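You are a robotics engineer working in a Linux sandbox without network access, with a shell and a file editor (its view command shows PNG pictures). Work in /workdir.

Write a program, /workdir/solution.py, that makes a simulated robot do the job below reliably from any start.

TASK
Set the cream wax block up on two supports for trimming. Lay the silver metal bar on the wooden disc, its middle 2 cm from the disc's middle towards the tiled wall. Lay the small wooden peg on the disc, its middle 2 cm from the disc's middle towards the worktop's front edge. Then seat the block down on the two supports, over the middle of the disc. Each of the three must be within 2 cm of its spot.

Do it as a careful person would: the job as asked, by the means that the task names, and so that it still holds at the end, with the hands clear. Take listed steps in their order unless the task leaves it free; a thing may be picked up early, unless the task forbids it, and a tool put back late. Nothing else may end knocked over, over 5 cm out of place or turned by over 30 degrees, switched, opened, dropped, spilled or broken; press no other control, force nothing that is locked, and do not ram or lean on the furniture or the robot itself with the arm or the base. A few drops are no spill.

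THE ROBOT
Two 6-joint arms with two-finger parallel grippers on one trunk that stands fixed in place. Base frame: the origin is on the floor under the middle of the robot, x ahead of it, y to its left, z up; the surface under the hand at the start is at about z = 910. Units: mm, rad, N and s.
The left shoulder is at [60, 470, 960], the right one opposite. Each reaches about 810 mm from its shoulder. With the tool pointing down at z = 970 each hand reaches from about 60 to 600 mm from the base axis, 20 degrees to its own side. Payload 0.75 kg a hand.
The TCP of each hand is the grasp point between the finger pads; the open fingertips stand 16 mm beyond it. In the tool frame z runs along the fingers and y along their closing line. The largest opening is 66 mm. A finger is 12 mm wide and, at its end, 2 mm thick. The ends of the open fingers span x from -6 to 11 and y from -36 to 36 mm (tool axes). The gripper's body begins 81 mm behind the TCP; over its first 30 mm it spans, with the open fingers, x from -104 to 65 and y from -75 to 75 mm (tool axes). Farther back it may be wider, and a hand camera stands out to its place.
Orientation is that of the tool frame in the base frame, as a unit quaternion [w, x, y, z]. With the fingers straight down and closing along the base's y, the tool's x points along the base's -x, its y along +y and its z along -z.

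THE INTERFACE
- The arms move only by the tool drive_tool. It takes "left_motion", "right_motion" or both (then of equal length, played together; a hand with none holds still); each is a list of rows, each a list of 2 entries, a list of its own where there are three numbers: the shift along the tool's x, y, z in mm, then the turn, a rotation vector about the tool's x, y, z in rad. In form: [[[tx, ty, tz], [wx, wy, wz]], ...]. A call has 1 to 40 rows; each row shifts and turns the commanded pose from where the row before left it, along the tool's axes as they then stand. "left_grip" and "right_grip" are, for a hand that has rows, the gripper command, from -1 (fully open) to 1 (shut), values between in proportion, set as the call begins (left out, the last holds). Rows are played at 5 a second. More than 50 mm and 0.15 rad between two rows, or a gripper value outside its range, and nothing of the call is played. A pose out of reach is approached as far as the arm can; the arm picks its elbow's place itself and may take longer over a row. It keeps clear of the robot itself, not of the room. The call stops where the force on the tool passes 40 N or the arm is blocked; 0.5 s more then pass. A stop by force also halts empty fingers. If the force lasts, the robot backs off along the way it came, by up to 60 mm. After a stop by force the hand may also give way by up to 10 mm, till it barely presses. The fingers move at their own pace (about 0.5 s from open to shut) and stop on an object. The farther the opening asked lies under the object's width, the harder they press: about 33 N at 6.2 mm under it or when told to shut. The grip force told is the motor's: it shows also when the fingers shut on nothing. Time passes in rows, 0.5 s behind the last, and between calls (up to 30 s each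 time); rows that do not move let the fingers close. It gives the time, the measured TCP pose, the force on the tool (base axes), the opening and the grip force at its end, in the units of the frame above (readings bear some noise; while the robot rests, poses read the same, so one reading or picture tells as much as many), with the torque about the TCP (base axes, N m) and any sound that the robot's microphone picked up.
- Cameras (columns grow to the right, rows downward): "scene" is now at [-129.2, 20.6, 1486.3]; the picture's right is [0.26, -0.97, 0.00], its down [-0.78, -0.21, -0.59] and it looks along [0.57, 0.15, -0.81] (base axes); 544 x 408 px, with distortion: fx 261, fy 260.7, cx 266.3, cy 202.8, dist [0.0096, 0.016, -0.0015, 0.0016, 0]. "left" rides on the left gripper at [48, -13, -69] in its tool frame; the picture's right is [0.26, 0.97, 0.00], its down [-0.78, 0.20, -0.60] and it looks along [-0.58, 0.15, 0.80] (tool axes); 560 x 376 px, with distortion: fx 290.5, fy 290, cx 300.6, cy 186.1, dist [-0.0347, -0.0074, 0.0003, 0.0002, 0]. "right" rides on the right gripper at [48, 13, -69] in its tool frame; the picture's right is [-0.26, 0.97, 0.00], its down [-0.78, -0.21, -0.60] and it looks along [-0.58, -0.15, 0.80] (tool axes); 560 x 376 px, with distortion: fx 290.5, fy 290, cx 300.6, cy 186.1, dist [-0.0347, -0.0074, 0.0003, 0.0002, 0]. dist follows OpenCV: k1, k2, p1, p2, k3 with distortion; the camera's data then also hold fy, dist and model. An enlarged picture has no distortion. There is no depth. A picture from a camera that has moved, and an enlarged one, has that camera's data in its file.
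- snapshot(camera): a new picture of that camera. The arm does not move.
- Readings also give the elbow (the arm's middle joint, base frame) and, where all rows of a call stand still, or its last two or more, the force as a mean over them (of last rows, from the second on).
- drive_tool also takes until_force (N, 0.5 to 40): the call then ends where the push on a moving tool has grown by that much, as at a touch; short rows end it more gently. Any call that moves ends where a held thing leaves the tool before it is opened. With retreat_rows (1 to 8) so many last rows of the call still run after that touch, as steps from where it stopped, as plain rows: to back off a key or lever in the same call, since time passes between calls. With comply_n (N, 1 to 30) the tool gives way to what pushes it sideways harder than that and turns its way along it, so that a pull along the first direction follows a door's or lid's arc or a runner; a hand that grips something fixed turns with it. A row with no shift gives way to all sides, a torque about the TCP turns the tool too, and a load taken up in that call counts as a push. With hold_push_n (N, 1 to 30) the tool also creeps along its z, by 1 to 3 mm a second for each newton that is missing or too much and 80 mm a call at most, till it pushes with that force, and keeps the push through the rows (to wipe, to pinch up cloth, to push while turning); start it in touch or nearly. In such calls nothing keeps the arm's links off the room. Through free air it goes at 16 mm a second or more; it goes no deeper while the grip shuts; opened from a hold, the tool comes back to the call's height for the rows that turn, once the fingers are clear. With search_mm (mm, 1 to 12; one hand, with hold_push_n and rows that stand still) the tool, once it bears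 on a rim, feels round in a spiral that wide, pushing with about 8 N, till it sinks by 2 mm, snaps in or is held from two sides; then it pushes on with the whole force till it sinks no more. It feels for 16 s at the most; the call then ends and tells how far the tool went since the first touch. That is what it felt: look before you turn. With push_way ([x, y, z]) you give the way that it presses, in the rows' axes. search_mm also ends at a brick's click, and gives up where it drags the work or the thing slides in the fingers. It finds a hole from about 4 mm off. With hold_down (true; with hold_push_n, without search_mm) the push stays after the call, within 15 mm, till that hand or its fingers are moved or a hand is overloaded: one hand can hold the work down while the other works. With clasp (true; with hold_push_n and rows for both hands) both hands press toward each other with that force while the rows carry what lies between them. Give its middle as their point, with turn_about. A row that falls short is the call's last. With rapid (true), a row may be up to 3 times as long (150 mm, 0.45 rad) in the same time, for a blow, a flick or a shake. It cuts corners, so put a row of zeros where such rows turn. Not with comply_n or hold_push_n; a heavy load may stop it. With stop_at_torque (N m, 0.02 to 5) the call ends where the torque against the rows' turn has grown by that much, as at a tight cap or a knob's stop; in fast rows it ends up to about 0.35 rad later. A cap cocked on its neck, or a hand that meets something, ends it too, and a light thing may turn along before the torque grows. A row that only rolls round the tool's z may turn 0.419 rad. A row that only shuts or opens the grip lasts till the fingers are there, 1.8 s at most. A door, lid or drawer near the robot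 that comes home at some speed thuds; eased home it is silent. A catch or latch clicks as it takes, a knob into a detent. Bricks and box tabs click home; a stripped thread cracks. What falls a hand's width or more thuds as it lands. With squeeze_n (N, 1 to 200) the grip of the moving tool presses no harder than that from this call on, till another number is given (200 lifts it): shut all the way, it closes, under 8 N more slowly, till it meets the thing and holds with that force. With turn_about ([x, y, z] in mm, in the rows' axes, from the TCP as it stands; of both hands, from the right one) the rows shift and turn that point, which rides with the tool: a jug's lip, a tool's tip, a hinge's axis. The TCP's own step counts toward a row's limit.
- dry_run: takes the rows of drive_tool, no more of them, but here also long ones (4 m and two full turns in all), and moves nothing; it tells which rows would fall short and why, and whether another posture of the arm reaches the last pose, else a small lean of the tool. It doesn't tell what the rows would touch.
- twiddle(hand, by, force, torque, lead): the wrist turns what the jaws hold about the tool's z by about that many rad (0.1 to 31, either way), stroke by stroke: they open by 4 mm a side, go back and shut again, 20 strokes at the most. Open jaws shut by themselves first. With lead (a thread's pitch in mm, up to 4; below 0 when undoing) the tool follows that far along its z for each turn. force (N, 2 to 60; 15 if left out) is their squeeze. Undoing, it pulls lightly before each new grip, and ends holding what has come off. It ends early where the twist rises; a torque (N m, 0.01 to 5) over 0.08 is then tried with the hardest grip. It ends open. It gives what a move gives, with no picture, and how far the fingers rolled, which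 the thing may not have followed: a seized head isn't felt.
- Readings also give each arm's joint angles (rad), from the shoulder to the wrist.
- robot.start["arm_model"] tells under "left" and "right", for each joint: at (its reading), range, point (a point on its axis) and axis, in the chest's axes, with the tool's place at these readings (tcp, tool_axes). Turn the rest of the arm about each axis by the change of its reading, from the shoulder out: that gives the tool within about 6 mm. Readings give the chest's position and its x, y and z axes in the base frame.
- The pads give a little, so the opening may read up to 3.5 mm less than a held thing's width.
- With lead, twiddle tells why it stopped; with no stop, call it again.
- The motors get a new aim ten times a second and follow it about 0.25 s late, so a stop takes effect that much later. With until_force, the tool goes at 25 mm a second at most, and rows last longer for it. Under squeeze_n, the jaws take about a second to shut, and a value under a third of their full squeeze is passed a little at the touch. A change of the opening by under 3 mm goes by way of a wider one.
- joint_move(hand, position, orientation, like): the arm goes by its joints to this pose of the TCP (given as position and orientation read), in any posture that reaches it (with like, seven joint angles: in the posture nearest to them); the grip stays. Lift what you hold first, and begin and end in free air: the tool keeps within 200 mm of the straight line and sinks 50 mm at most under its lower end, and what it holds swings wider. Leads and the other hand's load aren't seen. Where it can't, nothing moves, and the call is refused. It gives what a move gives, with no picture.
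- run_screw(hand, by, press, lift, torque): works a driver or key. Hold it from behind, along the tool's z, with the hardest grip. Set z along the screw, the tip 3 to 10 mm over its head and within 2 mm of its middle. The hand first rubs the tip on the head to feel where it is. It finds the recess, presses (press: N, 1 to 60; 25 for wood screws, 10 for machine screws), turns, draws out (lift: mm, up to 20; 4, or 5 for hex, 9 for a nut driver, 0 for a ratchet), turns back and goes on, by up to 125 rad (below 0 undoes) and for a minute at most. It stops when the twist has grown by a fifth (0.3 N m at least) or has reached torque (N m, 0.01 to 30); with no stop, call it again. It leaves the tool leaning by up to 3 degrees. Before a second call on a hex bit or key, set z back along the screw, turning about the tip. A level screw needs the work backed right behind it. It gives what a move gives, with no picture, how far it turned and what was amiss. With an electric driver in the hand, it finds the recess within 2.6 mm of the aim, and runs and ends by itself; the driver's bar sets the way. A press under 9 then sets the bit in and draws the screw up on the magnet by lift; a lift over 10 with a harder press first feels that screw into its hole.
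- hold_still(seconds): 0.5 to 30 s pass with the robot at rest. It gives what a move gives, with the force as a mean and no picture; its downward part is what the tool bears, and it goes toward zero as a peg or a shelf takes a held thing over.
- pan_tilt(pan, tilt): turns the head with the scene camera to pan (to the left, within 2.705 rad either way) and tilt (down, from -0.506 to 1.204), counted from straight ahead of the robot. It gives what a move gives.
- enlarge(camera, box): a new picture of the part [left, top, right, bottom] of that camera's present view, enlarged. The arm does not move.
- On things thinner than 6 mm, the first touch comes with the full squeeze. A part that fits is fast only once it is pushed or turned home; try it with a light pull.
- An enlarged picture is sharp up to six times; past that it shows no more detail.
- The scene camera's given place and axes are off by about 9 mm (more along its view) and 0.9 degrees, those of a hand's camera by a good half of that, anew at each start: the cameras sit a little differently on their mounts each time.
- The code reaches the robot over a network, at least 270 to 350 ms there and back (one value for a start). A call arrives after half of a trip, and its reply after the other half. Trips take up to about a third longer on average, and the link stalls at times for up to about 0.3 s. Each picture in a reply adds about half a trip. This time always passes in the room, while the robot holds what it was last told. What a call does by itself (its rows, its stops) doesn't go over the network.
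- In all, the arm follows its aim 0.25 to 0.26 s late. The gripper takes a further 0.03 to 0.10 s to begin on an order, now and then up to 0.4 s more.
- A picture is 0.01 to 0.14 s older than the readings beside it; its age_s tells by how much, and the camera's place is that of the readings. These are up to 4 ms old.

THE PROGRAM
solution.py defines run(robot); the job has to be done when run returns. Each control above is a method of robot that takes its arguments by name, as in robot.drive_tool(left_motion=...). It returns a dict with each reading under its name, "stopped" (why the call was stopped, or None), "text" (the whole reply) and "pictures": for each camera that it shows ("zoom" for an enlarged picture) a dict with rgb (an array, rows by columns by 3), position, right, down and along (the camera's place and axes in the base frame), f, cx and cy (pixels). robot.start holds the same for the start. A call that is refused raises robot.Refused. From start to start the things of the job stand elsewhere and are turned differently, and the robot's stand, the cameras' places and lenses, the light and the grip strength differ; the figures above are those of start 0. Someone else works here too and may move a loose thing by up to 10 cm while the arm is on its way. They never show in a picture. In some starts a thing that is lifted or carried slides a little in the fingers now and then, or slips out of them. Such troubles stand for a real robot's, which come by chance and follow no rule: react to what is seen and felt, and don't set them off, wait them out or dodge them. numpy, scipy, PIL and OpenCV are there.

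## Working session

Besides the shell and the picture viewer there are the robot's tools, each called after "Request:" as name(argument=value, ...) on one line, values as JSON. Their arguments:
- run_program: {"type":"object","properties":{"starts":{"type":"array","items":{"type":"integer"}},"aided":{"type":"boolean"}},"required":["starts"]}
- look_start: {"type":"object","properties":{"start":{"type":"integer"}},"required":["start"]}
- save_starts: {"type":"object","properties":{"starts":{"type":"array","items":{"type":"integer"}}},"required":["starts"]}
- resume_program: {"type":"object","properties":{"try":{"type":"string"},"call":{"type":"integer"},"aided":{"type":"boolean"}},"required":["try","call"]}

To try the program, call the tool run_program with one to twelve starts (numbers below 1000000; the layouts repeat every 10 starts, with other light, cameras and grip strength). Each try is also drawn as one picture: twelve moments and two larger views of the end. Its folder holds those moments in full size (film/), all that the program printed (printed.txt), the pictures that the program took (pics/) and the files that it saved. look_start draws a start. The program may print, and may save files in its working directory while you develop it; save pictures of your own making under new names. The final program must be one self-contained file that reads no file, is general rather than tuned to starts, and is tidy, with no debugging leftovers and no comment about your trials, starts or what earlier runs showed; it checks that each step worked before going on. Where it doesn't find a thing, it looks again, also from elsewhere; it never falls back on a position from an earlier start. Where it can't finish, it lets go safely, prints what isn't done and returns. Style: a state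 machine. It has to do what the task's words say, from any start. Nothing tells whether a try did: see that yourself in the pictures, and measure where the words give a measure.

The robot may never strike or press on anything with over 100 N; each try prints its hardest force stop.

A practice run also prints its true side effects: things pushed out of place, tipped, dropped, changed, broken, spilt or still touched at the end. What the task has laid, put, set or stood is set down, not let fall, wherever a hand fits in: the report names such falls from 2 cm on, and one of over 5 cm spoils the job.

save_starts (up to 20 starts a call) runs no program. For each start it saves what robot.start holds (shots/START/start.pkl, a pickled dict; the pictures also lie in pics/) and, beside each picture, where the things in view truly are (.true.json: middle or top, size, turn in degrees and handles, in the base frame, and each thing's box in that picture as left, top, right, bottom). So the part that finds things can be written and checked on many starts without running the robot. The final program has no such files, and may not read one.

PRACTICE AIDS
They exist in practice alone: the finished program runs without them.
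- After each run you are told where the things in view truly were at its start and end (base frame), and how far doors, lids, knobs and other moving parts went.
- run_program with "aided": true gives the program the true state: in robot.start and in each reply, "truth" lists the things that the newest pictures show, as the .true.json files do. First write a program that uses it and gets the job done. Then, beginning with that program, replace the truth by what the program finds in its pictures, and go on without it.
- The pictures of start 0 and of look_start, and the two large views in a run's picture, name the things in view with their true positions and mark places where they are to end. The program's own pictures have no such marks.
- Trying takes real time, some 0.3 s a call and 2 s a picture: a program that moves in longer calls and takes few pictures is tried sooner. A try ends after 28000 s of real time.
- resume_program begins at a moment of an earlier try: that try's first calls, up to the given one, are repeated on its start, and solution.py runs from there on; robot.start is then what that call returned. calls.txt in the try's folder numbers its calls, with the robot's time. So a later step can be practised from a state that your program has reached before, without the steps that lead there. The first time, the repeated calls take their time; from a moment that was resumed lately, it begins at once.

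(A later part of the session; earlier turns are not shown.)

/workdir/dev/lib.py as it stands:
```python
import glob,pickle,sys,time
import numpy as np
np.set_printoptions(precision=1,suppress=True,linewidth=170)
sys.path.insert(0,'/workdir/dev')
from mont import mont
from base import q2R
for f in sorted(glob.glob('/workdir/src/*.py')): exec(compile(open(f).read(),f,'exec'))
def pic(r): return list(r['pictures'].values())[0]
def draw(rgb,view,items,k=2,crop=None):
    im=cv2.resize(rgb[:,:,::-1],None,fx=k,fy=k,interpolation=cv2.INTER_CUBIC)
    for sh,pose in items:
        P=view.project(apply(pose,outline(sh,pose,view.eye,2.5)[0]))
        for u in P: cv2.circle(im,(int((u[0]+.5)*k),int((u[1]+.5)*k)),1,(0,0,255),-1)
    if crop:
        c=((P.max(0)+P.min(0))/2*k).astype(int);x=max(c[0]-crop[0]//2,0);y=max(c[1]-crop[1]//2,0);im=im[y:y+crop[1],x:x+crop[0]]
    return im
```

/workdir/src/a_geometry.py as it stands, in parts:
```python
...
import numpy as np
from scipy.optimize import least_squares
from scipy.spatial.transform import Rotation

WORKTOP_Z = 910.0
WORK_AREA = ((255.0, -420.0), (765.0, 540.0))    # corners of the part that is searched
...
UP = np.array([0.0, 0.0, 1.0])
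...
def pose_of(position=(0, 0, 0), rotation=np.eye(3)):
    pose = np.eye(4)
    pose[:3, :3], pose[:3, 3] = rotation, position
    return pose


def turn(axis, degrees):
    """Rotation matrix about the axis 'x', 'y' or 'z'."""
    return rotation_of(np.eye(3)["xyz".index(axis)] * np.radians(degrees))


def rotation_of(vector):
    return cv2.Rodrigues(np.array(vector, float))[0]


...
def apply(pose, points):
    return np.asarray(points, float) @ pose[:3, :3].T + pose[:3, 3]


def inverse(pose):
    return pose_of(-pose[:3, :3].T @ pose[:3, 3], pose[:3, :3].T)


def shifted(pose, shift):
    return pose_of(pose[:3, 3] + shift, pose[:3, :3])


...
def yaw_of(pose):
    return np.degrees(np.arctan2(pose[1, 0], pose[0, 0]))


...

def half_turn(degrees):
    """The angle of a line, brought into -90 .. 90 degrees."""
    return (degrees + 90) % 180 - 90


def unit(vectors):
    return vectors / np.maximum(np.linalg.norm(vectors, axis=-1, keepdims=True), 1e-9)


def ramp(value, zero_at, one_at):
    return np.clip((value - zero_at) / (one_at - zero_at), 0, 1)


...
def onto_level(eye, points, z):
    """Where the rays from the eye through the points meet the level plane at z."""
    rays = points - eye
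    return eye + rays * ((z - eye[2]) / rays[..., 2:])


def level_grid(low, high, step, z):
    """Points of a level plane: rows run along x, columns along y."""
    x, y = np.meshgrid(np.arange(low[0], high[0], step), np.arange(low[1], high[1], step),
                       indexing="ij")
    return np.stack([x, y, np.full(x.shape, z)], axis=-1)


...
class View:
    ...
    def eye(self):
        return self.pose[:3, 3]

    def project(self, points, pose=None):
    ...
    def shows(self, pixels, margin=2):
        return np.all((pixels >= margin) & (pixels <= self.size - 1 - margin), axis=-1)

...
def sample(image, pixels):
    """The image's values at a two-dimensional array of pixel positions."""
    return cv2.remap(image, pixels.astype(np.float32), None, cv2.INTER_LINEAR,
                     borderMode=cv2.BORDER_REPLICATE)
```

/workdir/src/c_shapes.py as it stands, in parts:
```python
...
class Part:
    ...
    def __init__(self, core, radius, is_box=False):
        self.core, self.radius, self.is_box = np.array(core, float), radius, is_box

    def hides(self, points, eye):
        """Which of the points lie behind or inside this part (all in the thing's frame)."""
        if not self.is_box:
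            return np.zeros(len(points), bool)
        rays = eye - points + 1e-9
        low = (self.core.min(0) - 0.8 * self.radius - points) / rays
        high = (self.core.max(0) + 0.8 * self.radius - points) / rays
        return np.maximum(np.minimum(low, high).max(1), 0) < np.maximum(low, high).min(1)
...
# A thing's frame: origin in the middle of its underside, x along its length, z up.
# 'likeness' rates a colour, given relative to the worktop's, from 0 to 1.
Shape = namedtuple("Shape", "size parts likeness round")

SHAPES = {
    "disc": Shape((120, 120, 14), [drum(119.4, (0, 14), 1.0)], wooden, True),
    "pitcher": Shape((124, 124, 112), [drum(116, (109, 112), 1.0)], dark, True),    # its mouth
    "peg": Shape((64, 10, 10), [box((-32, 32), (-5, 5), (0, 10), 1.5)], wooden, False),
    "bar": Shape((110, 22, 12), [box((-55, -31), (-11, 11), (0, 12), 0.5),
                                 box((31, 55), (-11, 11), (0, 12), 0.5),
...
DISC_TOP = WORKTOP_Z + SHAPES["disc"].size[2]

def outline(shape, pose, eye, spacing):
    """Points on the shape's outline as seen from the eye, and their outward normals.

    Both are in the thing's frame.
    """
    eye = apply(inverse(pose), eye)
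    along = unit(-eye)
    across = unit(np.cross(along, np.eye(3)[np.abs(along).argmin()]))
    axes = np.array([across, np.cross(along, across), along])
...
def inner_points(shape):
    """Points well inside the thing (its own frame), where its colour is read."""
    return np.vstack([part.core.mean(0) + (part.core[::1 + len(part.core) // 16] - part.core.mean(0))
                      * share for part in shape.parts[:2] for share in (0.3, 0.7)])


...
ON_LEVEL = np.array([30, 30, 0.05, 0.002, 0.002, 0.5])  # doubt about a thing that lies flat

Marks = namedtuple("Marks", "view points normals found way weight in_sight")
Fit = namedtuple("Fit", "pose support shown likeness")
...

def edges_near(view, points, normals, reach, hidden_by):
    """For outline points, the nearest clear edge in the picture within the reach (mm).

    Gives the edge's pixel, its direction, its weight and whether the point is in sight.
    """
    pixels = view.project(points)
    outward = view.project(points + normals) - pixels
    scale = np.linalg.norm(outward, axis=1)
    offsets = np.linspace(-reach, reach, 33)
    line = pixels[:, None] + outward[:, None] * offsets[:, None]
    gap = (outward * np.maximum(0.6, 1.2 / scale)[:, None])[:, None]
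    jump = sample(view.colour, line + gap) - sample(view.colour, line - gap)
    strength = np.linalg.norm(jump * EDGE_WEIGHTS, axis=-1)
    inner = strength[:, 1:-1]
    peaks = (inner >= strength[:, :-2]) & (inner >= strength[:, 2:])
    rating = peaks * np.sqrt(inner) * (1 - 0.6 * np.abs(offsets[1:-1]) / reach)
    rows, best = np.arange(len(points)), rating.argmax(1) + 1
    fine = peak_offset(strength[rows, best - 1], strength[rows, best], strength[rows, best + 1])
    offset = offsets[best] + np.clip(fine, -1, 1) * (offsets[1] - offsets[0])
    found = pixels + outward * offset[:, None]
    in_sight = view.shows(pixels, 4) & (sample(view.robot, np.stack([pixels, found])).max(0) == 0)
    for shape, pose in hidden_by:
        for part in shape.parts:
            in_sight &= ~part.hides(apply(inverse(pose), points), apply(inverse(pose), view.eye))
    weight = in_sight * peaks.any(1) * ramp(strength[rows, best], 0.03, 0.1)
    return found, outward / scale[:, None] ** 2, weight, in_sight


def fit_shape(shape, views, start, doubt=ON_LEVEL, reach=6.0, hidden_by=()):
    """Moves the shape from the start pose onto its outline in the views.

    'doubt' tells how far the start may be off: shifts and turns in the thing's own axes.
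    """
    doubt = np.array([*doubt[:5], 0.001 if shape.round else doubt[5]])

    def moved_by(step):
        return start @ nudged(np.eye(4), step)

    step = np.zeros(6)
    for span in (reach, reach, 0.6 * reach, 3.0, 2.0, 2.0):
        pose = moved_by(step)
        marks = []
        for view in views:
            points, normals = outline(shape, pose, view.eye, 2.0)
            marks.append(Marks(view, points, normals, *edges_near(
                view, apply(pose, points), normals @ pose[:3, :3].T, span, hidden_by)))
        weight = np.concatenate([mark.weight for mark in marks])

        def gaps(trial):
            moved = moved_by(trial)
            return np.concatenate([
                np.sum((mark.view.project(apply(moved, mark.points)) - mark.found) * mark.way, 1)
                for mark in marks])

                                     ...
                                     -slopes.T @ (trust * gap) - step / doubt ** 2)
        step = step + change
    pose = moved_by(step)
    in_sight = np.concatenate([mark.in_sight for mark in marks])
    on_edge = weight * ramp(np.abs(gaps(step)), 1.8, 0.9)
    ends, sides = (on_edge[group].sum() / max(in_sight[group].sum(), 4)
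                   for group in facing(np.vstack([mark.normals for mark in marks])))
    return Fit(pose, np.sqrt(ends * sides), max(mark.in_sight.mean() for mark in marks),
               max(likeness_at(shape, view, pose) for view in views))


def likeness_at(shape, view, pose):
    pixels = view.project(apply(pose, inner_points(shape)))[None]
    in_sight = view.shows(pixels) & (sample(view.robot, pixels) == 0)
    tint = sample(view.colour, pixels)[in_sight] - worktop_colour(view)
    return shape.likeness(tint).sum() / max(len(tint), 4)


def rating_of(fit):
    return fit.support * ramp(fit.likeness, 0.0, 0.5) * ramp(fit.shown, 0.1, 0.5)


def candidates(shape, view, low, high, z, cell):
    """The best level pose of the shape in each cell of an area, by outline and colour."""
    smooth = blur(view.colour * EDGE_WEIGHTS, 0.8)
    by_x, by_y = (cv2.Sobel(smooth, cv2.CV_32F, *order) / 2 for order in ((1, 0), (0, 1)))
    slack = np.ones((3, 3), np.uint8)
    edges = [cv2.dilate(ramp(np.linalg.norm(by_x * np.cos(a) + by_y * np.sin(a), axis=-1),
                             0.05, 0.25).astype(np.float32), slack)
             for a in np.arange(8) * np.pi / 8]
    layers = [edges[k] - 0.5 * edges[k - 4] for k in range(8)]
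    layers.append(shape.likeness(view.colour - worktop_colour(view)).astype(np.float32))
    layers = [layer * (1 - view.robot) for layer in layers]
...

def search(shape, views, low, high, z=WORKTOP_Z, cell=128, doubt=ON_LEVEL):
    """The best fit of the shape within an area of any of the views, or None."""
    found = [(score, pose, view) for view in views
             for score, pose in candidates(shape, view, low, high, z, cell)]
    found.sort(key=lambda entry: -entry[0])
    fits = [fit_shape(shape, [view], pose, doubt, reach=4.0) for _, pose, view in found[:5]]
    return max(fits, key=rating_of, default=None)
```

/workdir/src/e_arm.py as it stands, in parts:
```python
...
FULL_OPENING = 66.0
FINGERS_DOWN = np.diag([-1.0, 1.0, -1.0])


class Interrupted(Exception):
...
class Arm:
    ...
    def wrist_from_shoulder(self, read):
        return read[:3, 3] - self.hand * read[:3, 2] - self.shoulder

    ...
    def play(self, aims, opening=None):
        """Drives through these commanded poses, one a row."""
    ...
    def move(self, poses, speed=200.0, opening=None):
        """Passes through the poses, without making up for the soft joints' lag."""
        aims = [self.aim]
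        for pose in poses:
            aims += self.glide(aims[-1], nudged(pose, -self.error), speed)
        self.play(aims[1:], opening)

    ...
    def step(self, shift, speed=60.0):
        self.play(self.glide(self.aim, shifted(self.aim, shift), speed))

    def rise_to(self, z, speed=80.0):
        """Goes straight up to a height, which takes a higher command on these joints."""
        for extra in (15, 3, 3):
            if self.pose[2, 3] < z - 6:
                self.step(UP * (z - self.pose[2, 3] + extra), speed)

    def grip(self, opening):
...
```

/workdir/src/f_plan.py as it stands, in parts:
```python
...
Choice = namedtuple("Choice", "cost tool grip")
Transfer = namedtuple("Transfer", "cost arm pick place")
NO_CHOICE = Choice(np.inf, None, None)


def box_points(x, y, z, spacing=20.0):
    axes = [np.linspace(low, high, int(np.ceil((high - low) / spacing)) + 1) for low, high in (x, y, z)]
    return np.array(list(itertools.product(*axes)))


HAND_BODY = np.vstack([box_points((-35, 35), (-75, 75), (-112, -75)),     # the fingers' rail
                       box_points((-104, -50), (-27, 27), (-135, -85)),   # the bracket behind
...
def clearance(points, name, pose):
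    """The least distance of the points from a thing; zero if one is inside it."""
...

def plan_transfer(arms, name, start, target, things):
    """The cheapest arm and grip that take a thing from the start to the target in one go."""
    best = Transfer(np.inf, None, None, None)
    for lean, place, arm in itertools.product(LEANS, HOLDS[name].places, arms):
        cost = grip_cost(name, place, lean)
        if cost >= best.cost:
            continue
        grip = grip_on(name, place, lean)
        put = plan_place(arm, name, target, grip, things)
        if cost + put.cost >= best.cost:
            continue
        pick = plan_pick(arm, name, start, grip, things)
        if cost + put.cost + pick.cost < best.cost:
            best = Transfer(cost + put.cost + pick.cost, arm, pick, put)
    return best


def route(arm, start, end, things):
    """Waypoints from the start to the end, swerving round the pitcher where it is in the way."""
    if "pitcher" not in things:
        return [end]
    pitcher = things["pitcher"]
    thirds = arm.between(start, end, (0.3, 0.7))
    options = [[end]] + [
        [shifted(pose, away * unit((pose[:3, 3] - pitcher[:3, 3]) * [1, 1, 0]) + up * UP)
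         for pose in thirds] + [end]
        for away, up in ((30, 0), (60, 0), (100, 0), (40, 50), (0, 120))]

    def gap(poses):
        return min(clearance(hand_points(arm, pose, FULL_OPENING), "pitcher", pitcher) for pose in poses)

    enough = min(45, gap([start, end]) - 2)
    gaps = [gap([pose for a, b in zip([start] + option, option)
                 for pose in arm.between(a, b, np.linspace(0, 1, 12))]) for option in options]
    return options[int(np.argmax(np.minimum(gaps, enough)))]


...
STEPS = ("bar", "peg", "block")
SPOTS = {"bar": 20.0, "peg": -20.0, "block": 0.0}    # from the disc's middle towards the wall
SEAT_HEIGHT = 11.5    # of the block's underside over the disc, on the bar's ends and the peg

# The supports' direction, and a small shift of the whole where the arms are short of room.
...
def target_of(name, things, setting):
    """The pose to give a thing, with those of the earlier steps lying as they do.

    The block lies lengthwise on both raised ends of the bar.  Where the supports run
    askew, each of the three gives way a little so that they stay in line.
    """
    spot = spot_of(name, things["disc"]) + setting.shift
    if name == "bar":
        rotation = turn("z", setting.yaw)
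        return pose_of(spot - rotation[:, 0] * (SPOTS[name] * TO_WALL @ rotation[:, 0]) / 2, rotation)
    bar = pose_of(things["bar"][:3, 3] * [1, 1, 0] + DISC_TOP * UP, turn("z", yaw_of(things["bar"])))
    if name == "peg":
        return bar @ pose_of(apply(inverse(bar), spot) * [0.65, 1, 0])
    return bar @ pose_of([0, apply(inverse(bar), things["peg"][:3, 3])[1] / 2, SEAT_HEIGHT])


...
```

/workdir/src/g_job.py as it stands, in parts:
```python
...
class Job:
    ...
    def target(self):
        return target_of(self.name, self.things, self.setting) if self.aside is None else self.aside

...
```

View /workdir/runs/006_start0/film.png

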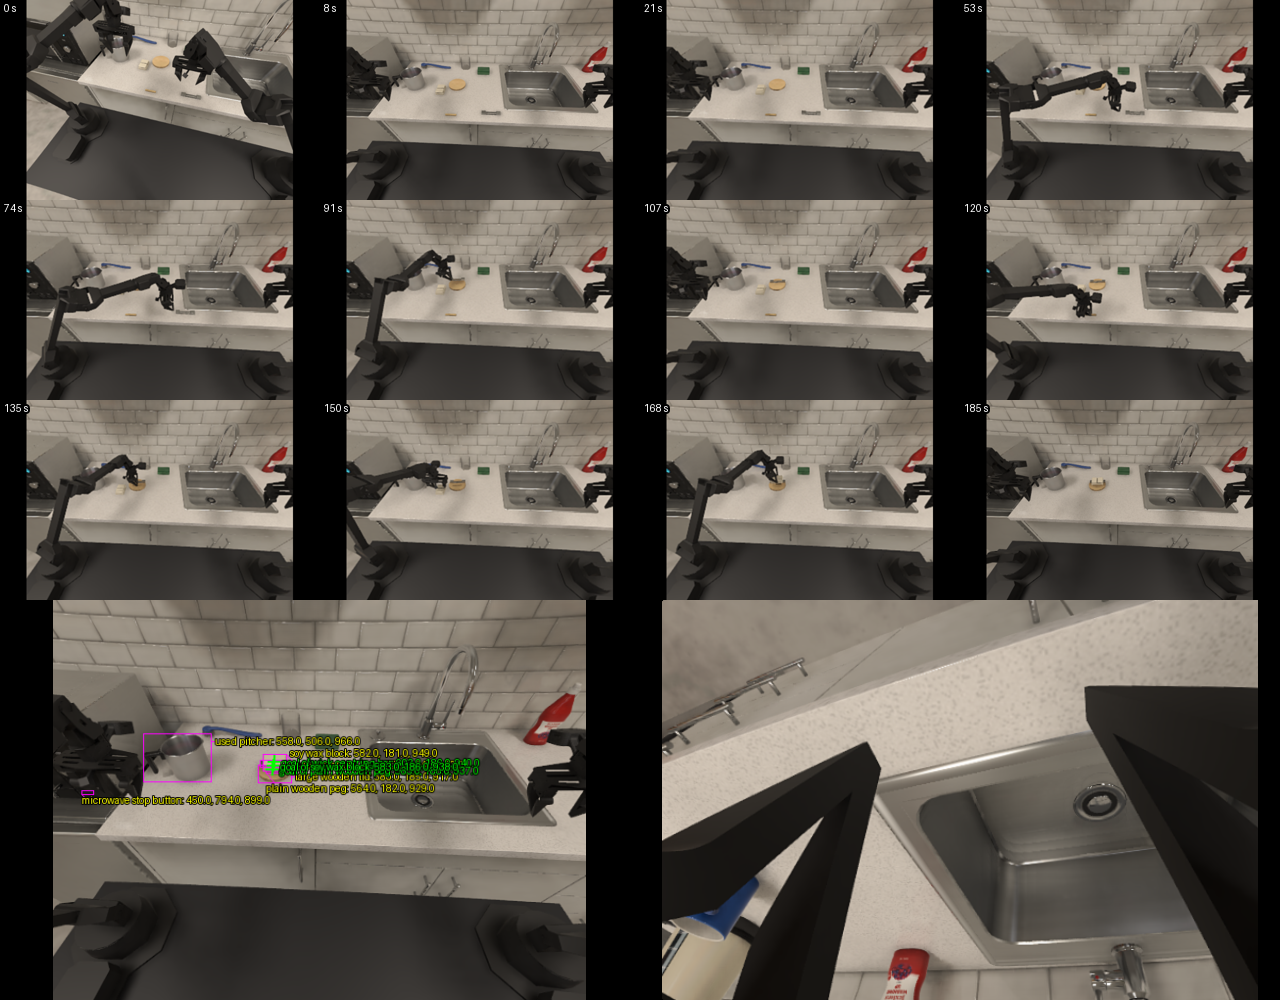

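View /workdir/pics/m.png

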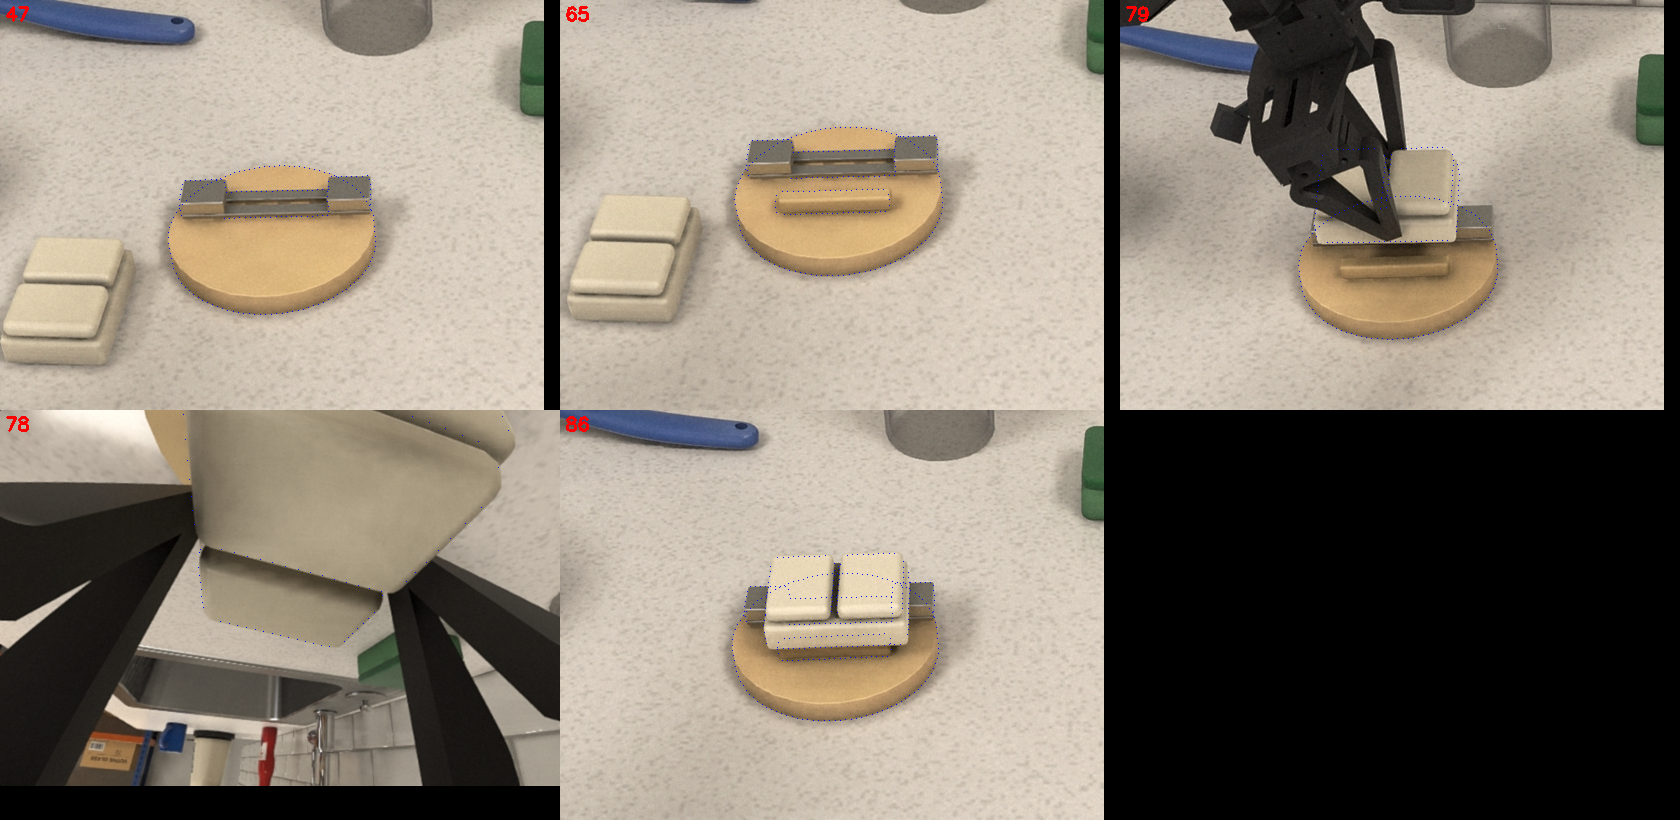

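```bash
cd /workdir && cp -r src src_v1 && python3 - <<'EOF'
import re
def sub(path, old, new, count=1):
    s=open(path).read()
    assert s.count(old)>=1, (path, old[:60])
    open(path,'w').write(s.replace(old,new) if count==0 else s.replace(old,new,count))

A='src/a_geometry.py'
sub(A,"from scipy.optimize import least_squares\n","from scipy.optimize import least_squares, linprog\nfrom scipy.spatial import cKDTree\n")
sub(A,'''def half_turn(degrees):''','''def levelled(pose, z):
    """The pose laid flat at this height."""
    return pose_of([*pose[:2, 3], z], turn("z", yaw_of(pose)))


def half_turn(degrees):''')
sub(A,'''def level_grid(low''','''def box_points(x, y, z, spacing=20.0):
    axes = [np.linspace(low, high, int(np.ceil((high - low) / spacing)) + 1) for low, high in (x, y, z)]
    return np.array(list(itertools.product(*axes)))


def level_grid(low''')

C='src/c_shapes.py'
sub(C,'''        self.core, self.radius, self.is_box = np.array(core, float), radius, is_box
''','''        self.core, self.radius, self.is_box = np.array(core, float), radius, is_box
        self.low, self.high = self.core.min(0) - radius, self.core.max(0) + radius

    def lies_at(self, points):
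        """Which of the points are over, in or under this part (all in the thing's frame)."""
        if not self.is_box:
            return np.linalg.norm(points[:, :2], axis=1) < self.high[0]
        return np.all(((points > self.low) & (points < self.high))[:, :2], axis=1)
''')
sub(C,'''def outline(shape, pose, eye, spacing):''','''def footprint(name, margin=0.0, spacing=3.0):
    """Points all over a thing's underside, in its own frame."""
    x, y = np.array(SHAPES[name].size[:2]) / 2 + margin
    return box_points((-x, x), (-y, y), (0, 0), spacing)


def resting_pose(name, pose, things):
    """How a thing comes to lie if it is let down there, onto the worktop or the other things."""
    pose, underside = levelled(pose, 0), footprint(name, margin=-3)
    ground = np.full(len(underside), WORKTOP_Z)
    for other, place in things.items():
        points = apply(inverse(levelled(place, 0)) @ pose, underside)
        for part in SHAPES[other].parts:
            ground = np.maximum(ground, part.lies_at(points) * (place[2, 3] + part.high[2]))
    slope_x, slope_y, z = linprog(UP, A_ub=-underside - UP, b_ub=-ground, bounds=(None, None)).x
    return pose @ pose_of(UP * z, rotation_of(np.arctan([slope_y, -slope_x, 0])))


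def settled(name, pose, eye, things):
    """A pose seen from the eye, slid along the line of sight to where the thing can rest."""
    if SHAPES[name].round:
        return pose
    options = []
    for z in WORKTOP_Z + np.arange(0, 30, 2):
        below = {other: place for other, place in things.items()
                 if other != name and place[2, 3] < z + 5}
        rest = resting_pose(name, pose_of(onto_level(eye, pose[:3, 3], z), pose[:3, :3]), below)
        options.append((abs(rest[2, 3] - z), rest))
    return min(options, key=lambda option: round(option[0], 1))[1]


def outline(shape, pose, eye, spacing):''')
sub(C,'''Marks = namedtuple("Marks", "view points normals found way weight in_sight")''',
      '''Marks = namedtuple("Marks", "view points normals found way weight in_sight")''')
sub(C,'''def edges_near(view, points, normals, reach, hidden_by):''','''def unhidden(points, eye, others):
    """Which of the points none of the other things hides from the eye."""
    clear = np.ones(len(points), bool)
    for name, pose in others.items():
        for part in SHAPES[name].parts:
            clear &= ~part.hides(apply(inverse(pose), points), apply(inverse(pose), eye))
    return clear


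def edges_near(view, points, normals, reach, others):''')
sub(C,'''    for shape, pose in hidden_by:
        for part in shape.parts:
            in_sight &= ~part.hides(apply(inverse(pose), points), apply(inverse(pose), view.eye))
''','''    in_sight &= unhidden(points, view.eye, others)
''')
sub(C,'''def fit_shape(shape, views, start, doubt=ON_LEVEL, reach=6.0, hidden_by=()):
    """Moves the shape from the start pose onto its outline in the views.
''','''def fit_shape(shape, views, start, others, doubt=ON_LEVEL, reach=6.0):
    """Moves the shape from the start pose onto its outline in the views, where no other thing hides it.
''')
sub(C,"span, hidden_by)))","span, others)))")
sub(C,"max(likeness_at(shape, view, pose) for view in views))","max(likeness_at(shape, view, pose, others) for view in views))")
sub(C,'''def likeness_at(shape, view, pose):
    pixels = view.project(apply(pose, inner_points(shape)))[None]
    in_sight = view.shows(pixels) & (sample(view.robot, pixels) == 0)
''','''def likeness_at(shape, view, pose, others):
    points = apply(pose, inner_points(shape))
    pixels = view.project(points)[None]
    in_sight = view.shows(pixels) & (sample(view.robot, pixels) == 0) & unhidden(points, view.eye, others)
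''')
sub(C,"ramp(fit.shown, 0.1, 0.5)","ramp(fit.shown, 0.05, 0.3)")
s=open(C).read()
s=s[:s.index("def search(")]+'''def search(name, views, others, cell=128, doubt=ON_LEVEL):
    """The pose of the thing, if any of the views shows it clearly in the work area; else None."""
    shape = SHAPES[name]
    found = [(score, pose, view) for view in views for score, pose in candidates(shape, view, cell)]
    found.sort(key=lambda entry: -entry[0])
    fits = [fit_shape(shape, [view], settled(name, pose, view.eye, others), others, doubt, reach=4.0)
            for _, pose, view in found[:8]]
    best = max(fits, key=lambda fit: rating_of(fit) * (1 + fit.shown), default=None)
    return best.pose if best and rating_of(best) > shape.sure and best.shown > 0.4 else None


'''
s=s.replace('''def candidates(shape, view, low, high, z, cell):
    """The best level pose of the shape in each cell of an area, by outline and colour."""
''','''def candidates(shape, view, cell):
    """The best level pose of the shape in each cell of the work area, by outline and colour."""
    (low, high), z = WORK_AREA, WORKTOP_Z
''')
s=s.replace('''from 0 to 1.
Shape = namedtuple("Shape", "size parts likeness round")''','''from 0 to 1.
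# 'sure' is the rating from which a search takes something for the thing.
Shape = namedtuple("Shape", "size parts likeness round sure", defaults=[0.72])''')
s=s.replace('''dark, True),    # its mouth''','''dark, True, 0.55),    # its mouth''')
open(C,'w').write(s)

E='src/e_arm.py'
sub(E,'''FINGERS_DOWN = np.diag([-1.0, 1.0, -1.0])
''','''FINGERS_DOWN = np.diag([-1.0, 1.0, -1.0])
SHOULDER_SLACK = 0.045    # rad that friction swallows when the shoulder turns from down to up
''')
sub(E,'''    def rise_to(self, z, speed=80.0):
        """Goes straight up to a height, which takes a higher command on these joints."""
        for extra in (15, 3, 3):
            if self.pose[2, 3] < z - 6:
                self.step(UP * (z - self.pose[2, 3] + extra), speed)
''','''    def swing_up(self, height):
        """Lifts the hand by the shoulder alone, so that it leaves without a swerve."""
        axis = unit(np.cross(self.wrist_from_shoulder(self.aim), UP))
        from_shoulder = shifted(self.aim, -self.shoulder)
        angle = SHOULDER_SLACK + height / np.linalg.norm(np.cross(axis, from_shoulder[:3, 3]))
        self.play([pose_of(self.shoulder, rotation_of(axis * angle * share)) @ from_shoulder
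                   for share in np.linspace(0.2, 1, 5)])

    def rise_to(self, pose):
        """Goes to a higher pose, and makes up for what the soft joints fall short of it."""
        self.move([pose], speed=80)
        for _ in range(2):
            if self.pose[2, 3] < pose[2, 3] - 6:
                self.step(UP * (pose[2, 3] - self.pose[2, 3]), speed=80)
''')

F='src/f_plan.py'
sub(F,'''def box_points(x, y, z, spacing=20.0):
    axes = [np.linspace(low, high, int(np.ceil((high - low) / spacing)) + 1) for low, high in (x, y, z)]
    return np.array(list(itertools.product(*axes)))


''','')
sub(F,'''NO_CHOICE = Choice(np.inf, None, None)

''','''NO_CHOICE = Choice(np.inf, None, None)
NO_TRANSFER = Transfer(np.inf, None, None, None)
''')
sub(F,'''def plan_transfer(arms, name, start, target, things):
    """The cheapest arm and grip that take a thing from the start to the target in one go."""
    best = Transfer(np.inf, None, None, None)
''','''def plan_transfer(arms, name, start, target, things):
    """The cheapest arm and grip that take a thing from the start to the target in one go."""
    best = NO_TRANSFER
''')
sub(F,'''def route(arm''','''def free_spots(name, near, bare, things):
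    """Poses for a thing on bare worktop, clear of the others; the nearest to a point come first."""
    bare, needed = cKDTree(bare), footprint(name, margin=12, spacing=12)
    middles = level_grid(*WORK_AREA, 45.0, WORKTOP_Z).reshape(-1, 3)
    for middle in sorted(middles, key=lambda middle: np.linalg.norm(middle - near)):
        for yaw in (90, 45, 135, 0):
            pose = pose_of(middle, turn("z", yaw))
            points = apply(pose, needed)
            if bare.query(points)[0].max() < 15 and all(
                    clearance(points, other, things[other]) > 25 for other in things if other != name):
                yield pose


def plan_relay(arms, name, target, bare, things):
    """The first leg of the cheapest way by a free spot: its transfer, the spot, both legs' cost."""
    start, best = things[name], (NO_TRANSFER, None, np.inf)
    between_arms = np.array([WORK_AREA[0][0] + 130, (start[1, 3] + target[1, 3]) / 4, WORKTOP_Z])
    for spot in itertools.islice(free_spots(name, between_arms, bare, things), 40):
        first = plan_transfer(arms, name, start, spot, things)
        if first.cost < best[2]:
            fixed = {other: things[other] for other in things if other not in STEPS}
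            cost = first.cost + min(plan_transfer(arms, name, spot, target, fixed).cost, 30)
            best = min(best, (first, spot, cost), key=lambda option: option[2])
        if best[2] < 3:
            break
    return best


def route(arm''')
sub(F,'''SEAT_HEIGHT = 11.5    # of the block's underside over the disc, on the bar's ends and the peg
''','')
sub(F,'''    bar = pose_of(things["bar"][:3, 3] * [1, 1, 0] + DISC_TOP * UP, turn("z", yaw_of(things["bar"])))
''','''    bar = levelled(things["bar"], DISC_TOP)
''')
sub(F,'''    return bar @ pose_of([0, apply(inverse(bar), things["peg"][:3, 3])[1] / 2, SEAT_HEIGHT])
''','''    over_gap = bar @ pose_of([0, 0.55 * apply(inverse(bar), things["peg"][:3, 3])[1], 0])
    return resting_pose(name, over_gap, {support: things[support] for support in ("disc", "bar", "peg")})
''')
EOF
python3 dev/layouts.py 0 1 2 3 4 5 6 7 8 9
```

```text
0 yaw Setting(yaw=95, shift=array([0., 0., 0.])) 1.2s
    bar 1.2 left -41 pick (h-90 l22 r0) 93 place (h-85 l22 r3) 32 pit 88 1 0.0s
    peg 0.7 left 1 pick (h-90 l16 r0) 225 place (h-85 l16 r0) 29 pit 135 1 0.0s
    block 0.8 left 1 pick (h-0 l16 r0) 135 place (h-85 l16 r6) 29 pit 60 1 0.0s
1 yaw Setting(yaw=105, shift=array([0., 0., 0.])) 2.6s
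    bar 7.6 left 45 pick (h-90 l40 r0) 52 place (h-75 l40 r12) 15 pit 29 1 0.1s
    peg 2.6 left 1 pick (h-90 l22 r0) 90 place (h-75 l22 r9) 29 pit 30 1 0.1s
    block 3.3 left 1 pick (h-0 l22 r0) 146 place (h-75 l22 r13) 18 pit 32 1 0.1s
2 yaw Setting(yaw=100, shift=array([0., 0., 0.])) 1.4s
    bar 1.6 left -41 pick (h-90 l22 r0) 72 place (h-80 l22 r6) 32 pit 67 1 0.0s
    peg 1.1 left 1 pick (h-90 l22 r0) 107 place (h-80 l22 r3) 36 pit 87 1 0.0s
    block 1.4 left 1 pick (h-0 l22 r0) 267 place (h-80 l22 r6) 25 pit 91 1 0.0s
3 yaw Setting(yaw=90, shift=array([0., 0., 0.])) 0.2s
    bar 0.2 left -42 pick (h-90 l8 r0) 39 place (h-90 l8 r0) 78 pit 60 1 0.0s
    peg 2.9 left 2 pick (h-90 l34 r3) 24 place (h-90 l34 r0) 143 pit 74 1 0.1s
    block 0.2 left 0 pick (h-0 l-0 r0) 258 place (h-90 l0 r6) 68 pit 68 1 0.0s
4 yaw Setting(yaw=100, shift=array([0., 0., 0.])) 1.8s
    bar 9.2 left -40 pick (h-90 l28 r9) 12 place (h-80 l28 r0) 22 pit 13 1 0.1s
    peg 1.2 left 1 pick (h-90 l22 r0) 140 place (h-80 l22 r3) 28 pit 54 1 0.0s
    block 1.8 left 2 pick (h-0 l28 r0) 254 place (h-80 l28 r6) 31 pit 49 3 0.1s
5 yaw Setting(yaw=90, shift=array([0., 0., 0.])) 0.6s
    bar 1.3 right -41 pick (h90 l22 r0) 115 place (h90 l22 r-3) 34 pit 165 1 0.1s
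    peg 1.2 right 1 pick (h90 l22 r0) 183 place (h90 l22 r-3) 30 pit 138 1 0.1s
    block 0.5 left 0 pick (h-0 l8 r0) 100 place (h-90 l8 r6) 30 pit 117 1 0.0s
6 yaw Setting(yaw=95, shift=array([0., 0., 0.])) 1.7s
    bar 1.9 left -40 pick (h-90 l28 r-0) 61 place (h-85 l28 r3) 27 pit 48 1 0.1s
    peg 1.3 left 1 pick (h-90 l22 r0) 219 place (h-85 l22 r3) 28 pit 73 1 0.1s
    block 1.7 left 2 pick (h-0 l28 r0) 170 place (h-85 l28 r6) 31 pit 71 1 0.1s
7 yaw Setting(yaw=85, shift=array([0., 0., 0.])) 1.4s
    bar 1.4 right -41 pick (h90 l16 r0) 268 place (h85 l16 r-6) 29 pit 269 1 0.1s
    peg 0.8 right 1 pick (h90 l16 r0) 110 place (h85 l16 r-3) 32 pit 224 1 0.0s
    block 1.3 right 1 pick (h-0 l22 r0) 102 place (h85 l22 r-6) 35 pit 194 1 0.1s
8 yaw Setting(yaw=90, shift=array([0., 0., 0.])) 0.7s
    bar 0.6 left -41 pick (h-90 l16 r0) 39 place (h-90 l16 r0) 37 pit 115 1 0.0s
    peg 0.3 left 0 pick (h-90 l8 r0) 166 place (h-90 l8 r0) 31 pit 127 1 0.0s
    block 0.7 left 1 pick (h-0 l16 r0) 177 place (h-90 l16 r6) 49 pit 33 1 0.0s
9 yaw Setting(yaw=90, shift=array([0., 0., 0.])) 1.0s
    bar 2.9 right -40 pick (h90 l34 r0) 49 place (h90 l34 r-6) 30 pit 251 1 0.1s
    peg 2.9 right 2 pick (h90 l34 r0) 151 place (h90 l34 r-3) 24 pit 225 1 0.1s
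    block 0.6 left 1 pick (h-0 l16 r0) 97 place (h-90 l16 r6) 33 pit 39 1 0.0s
```

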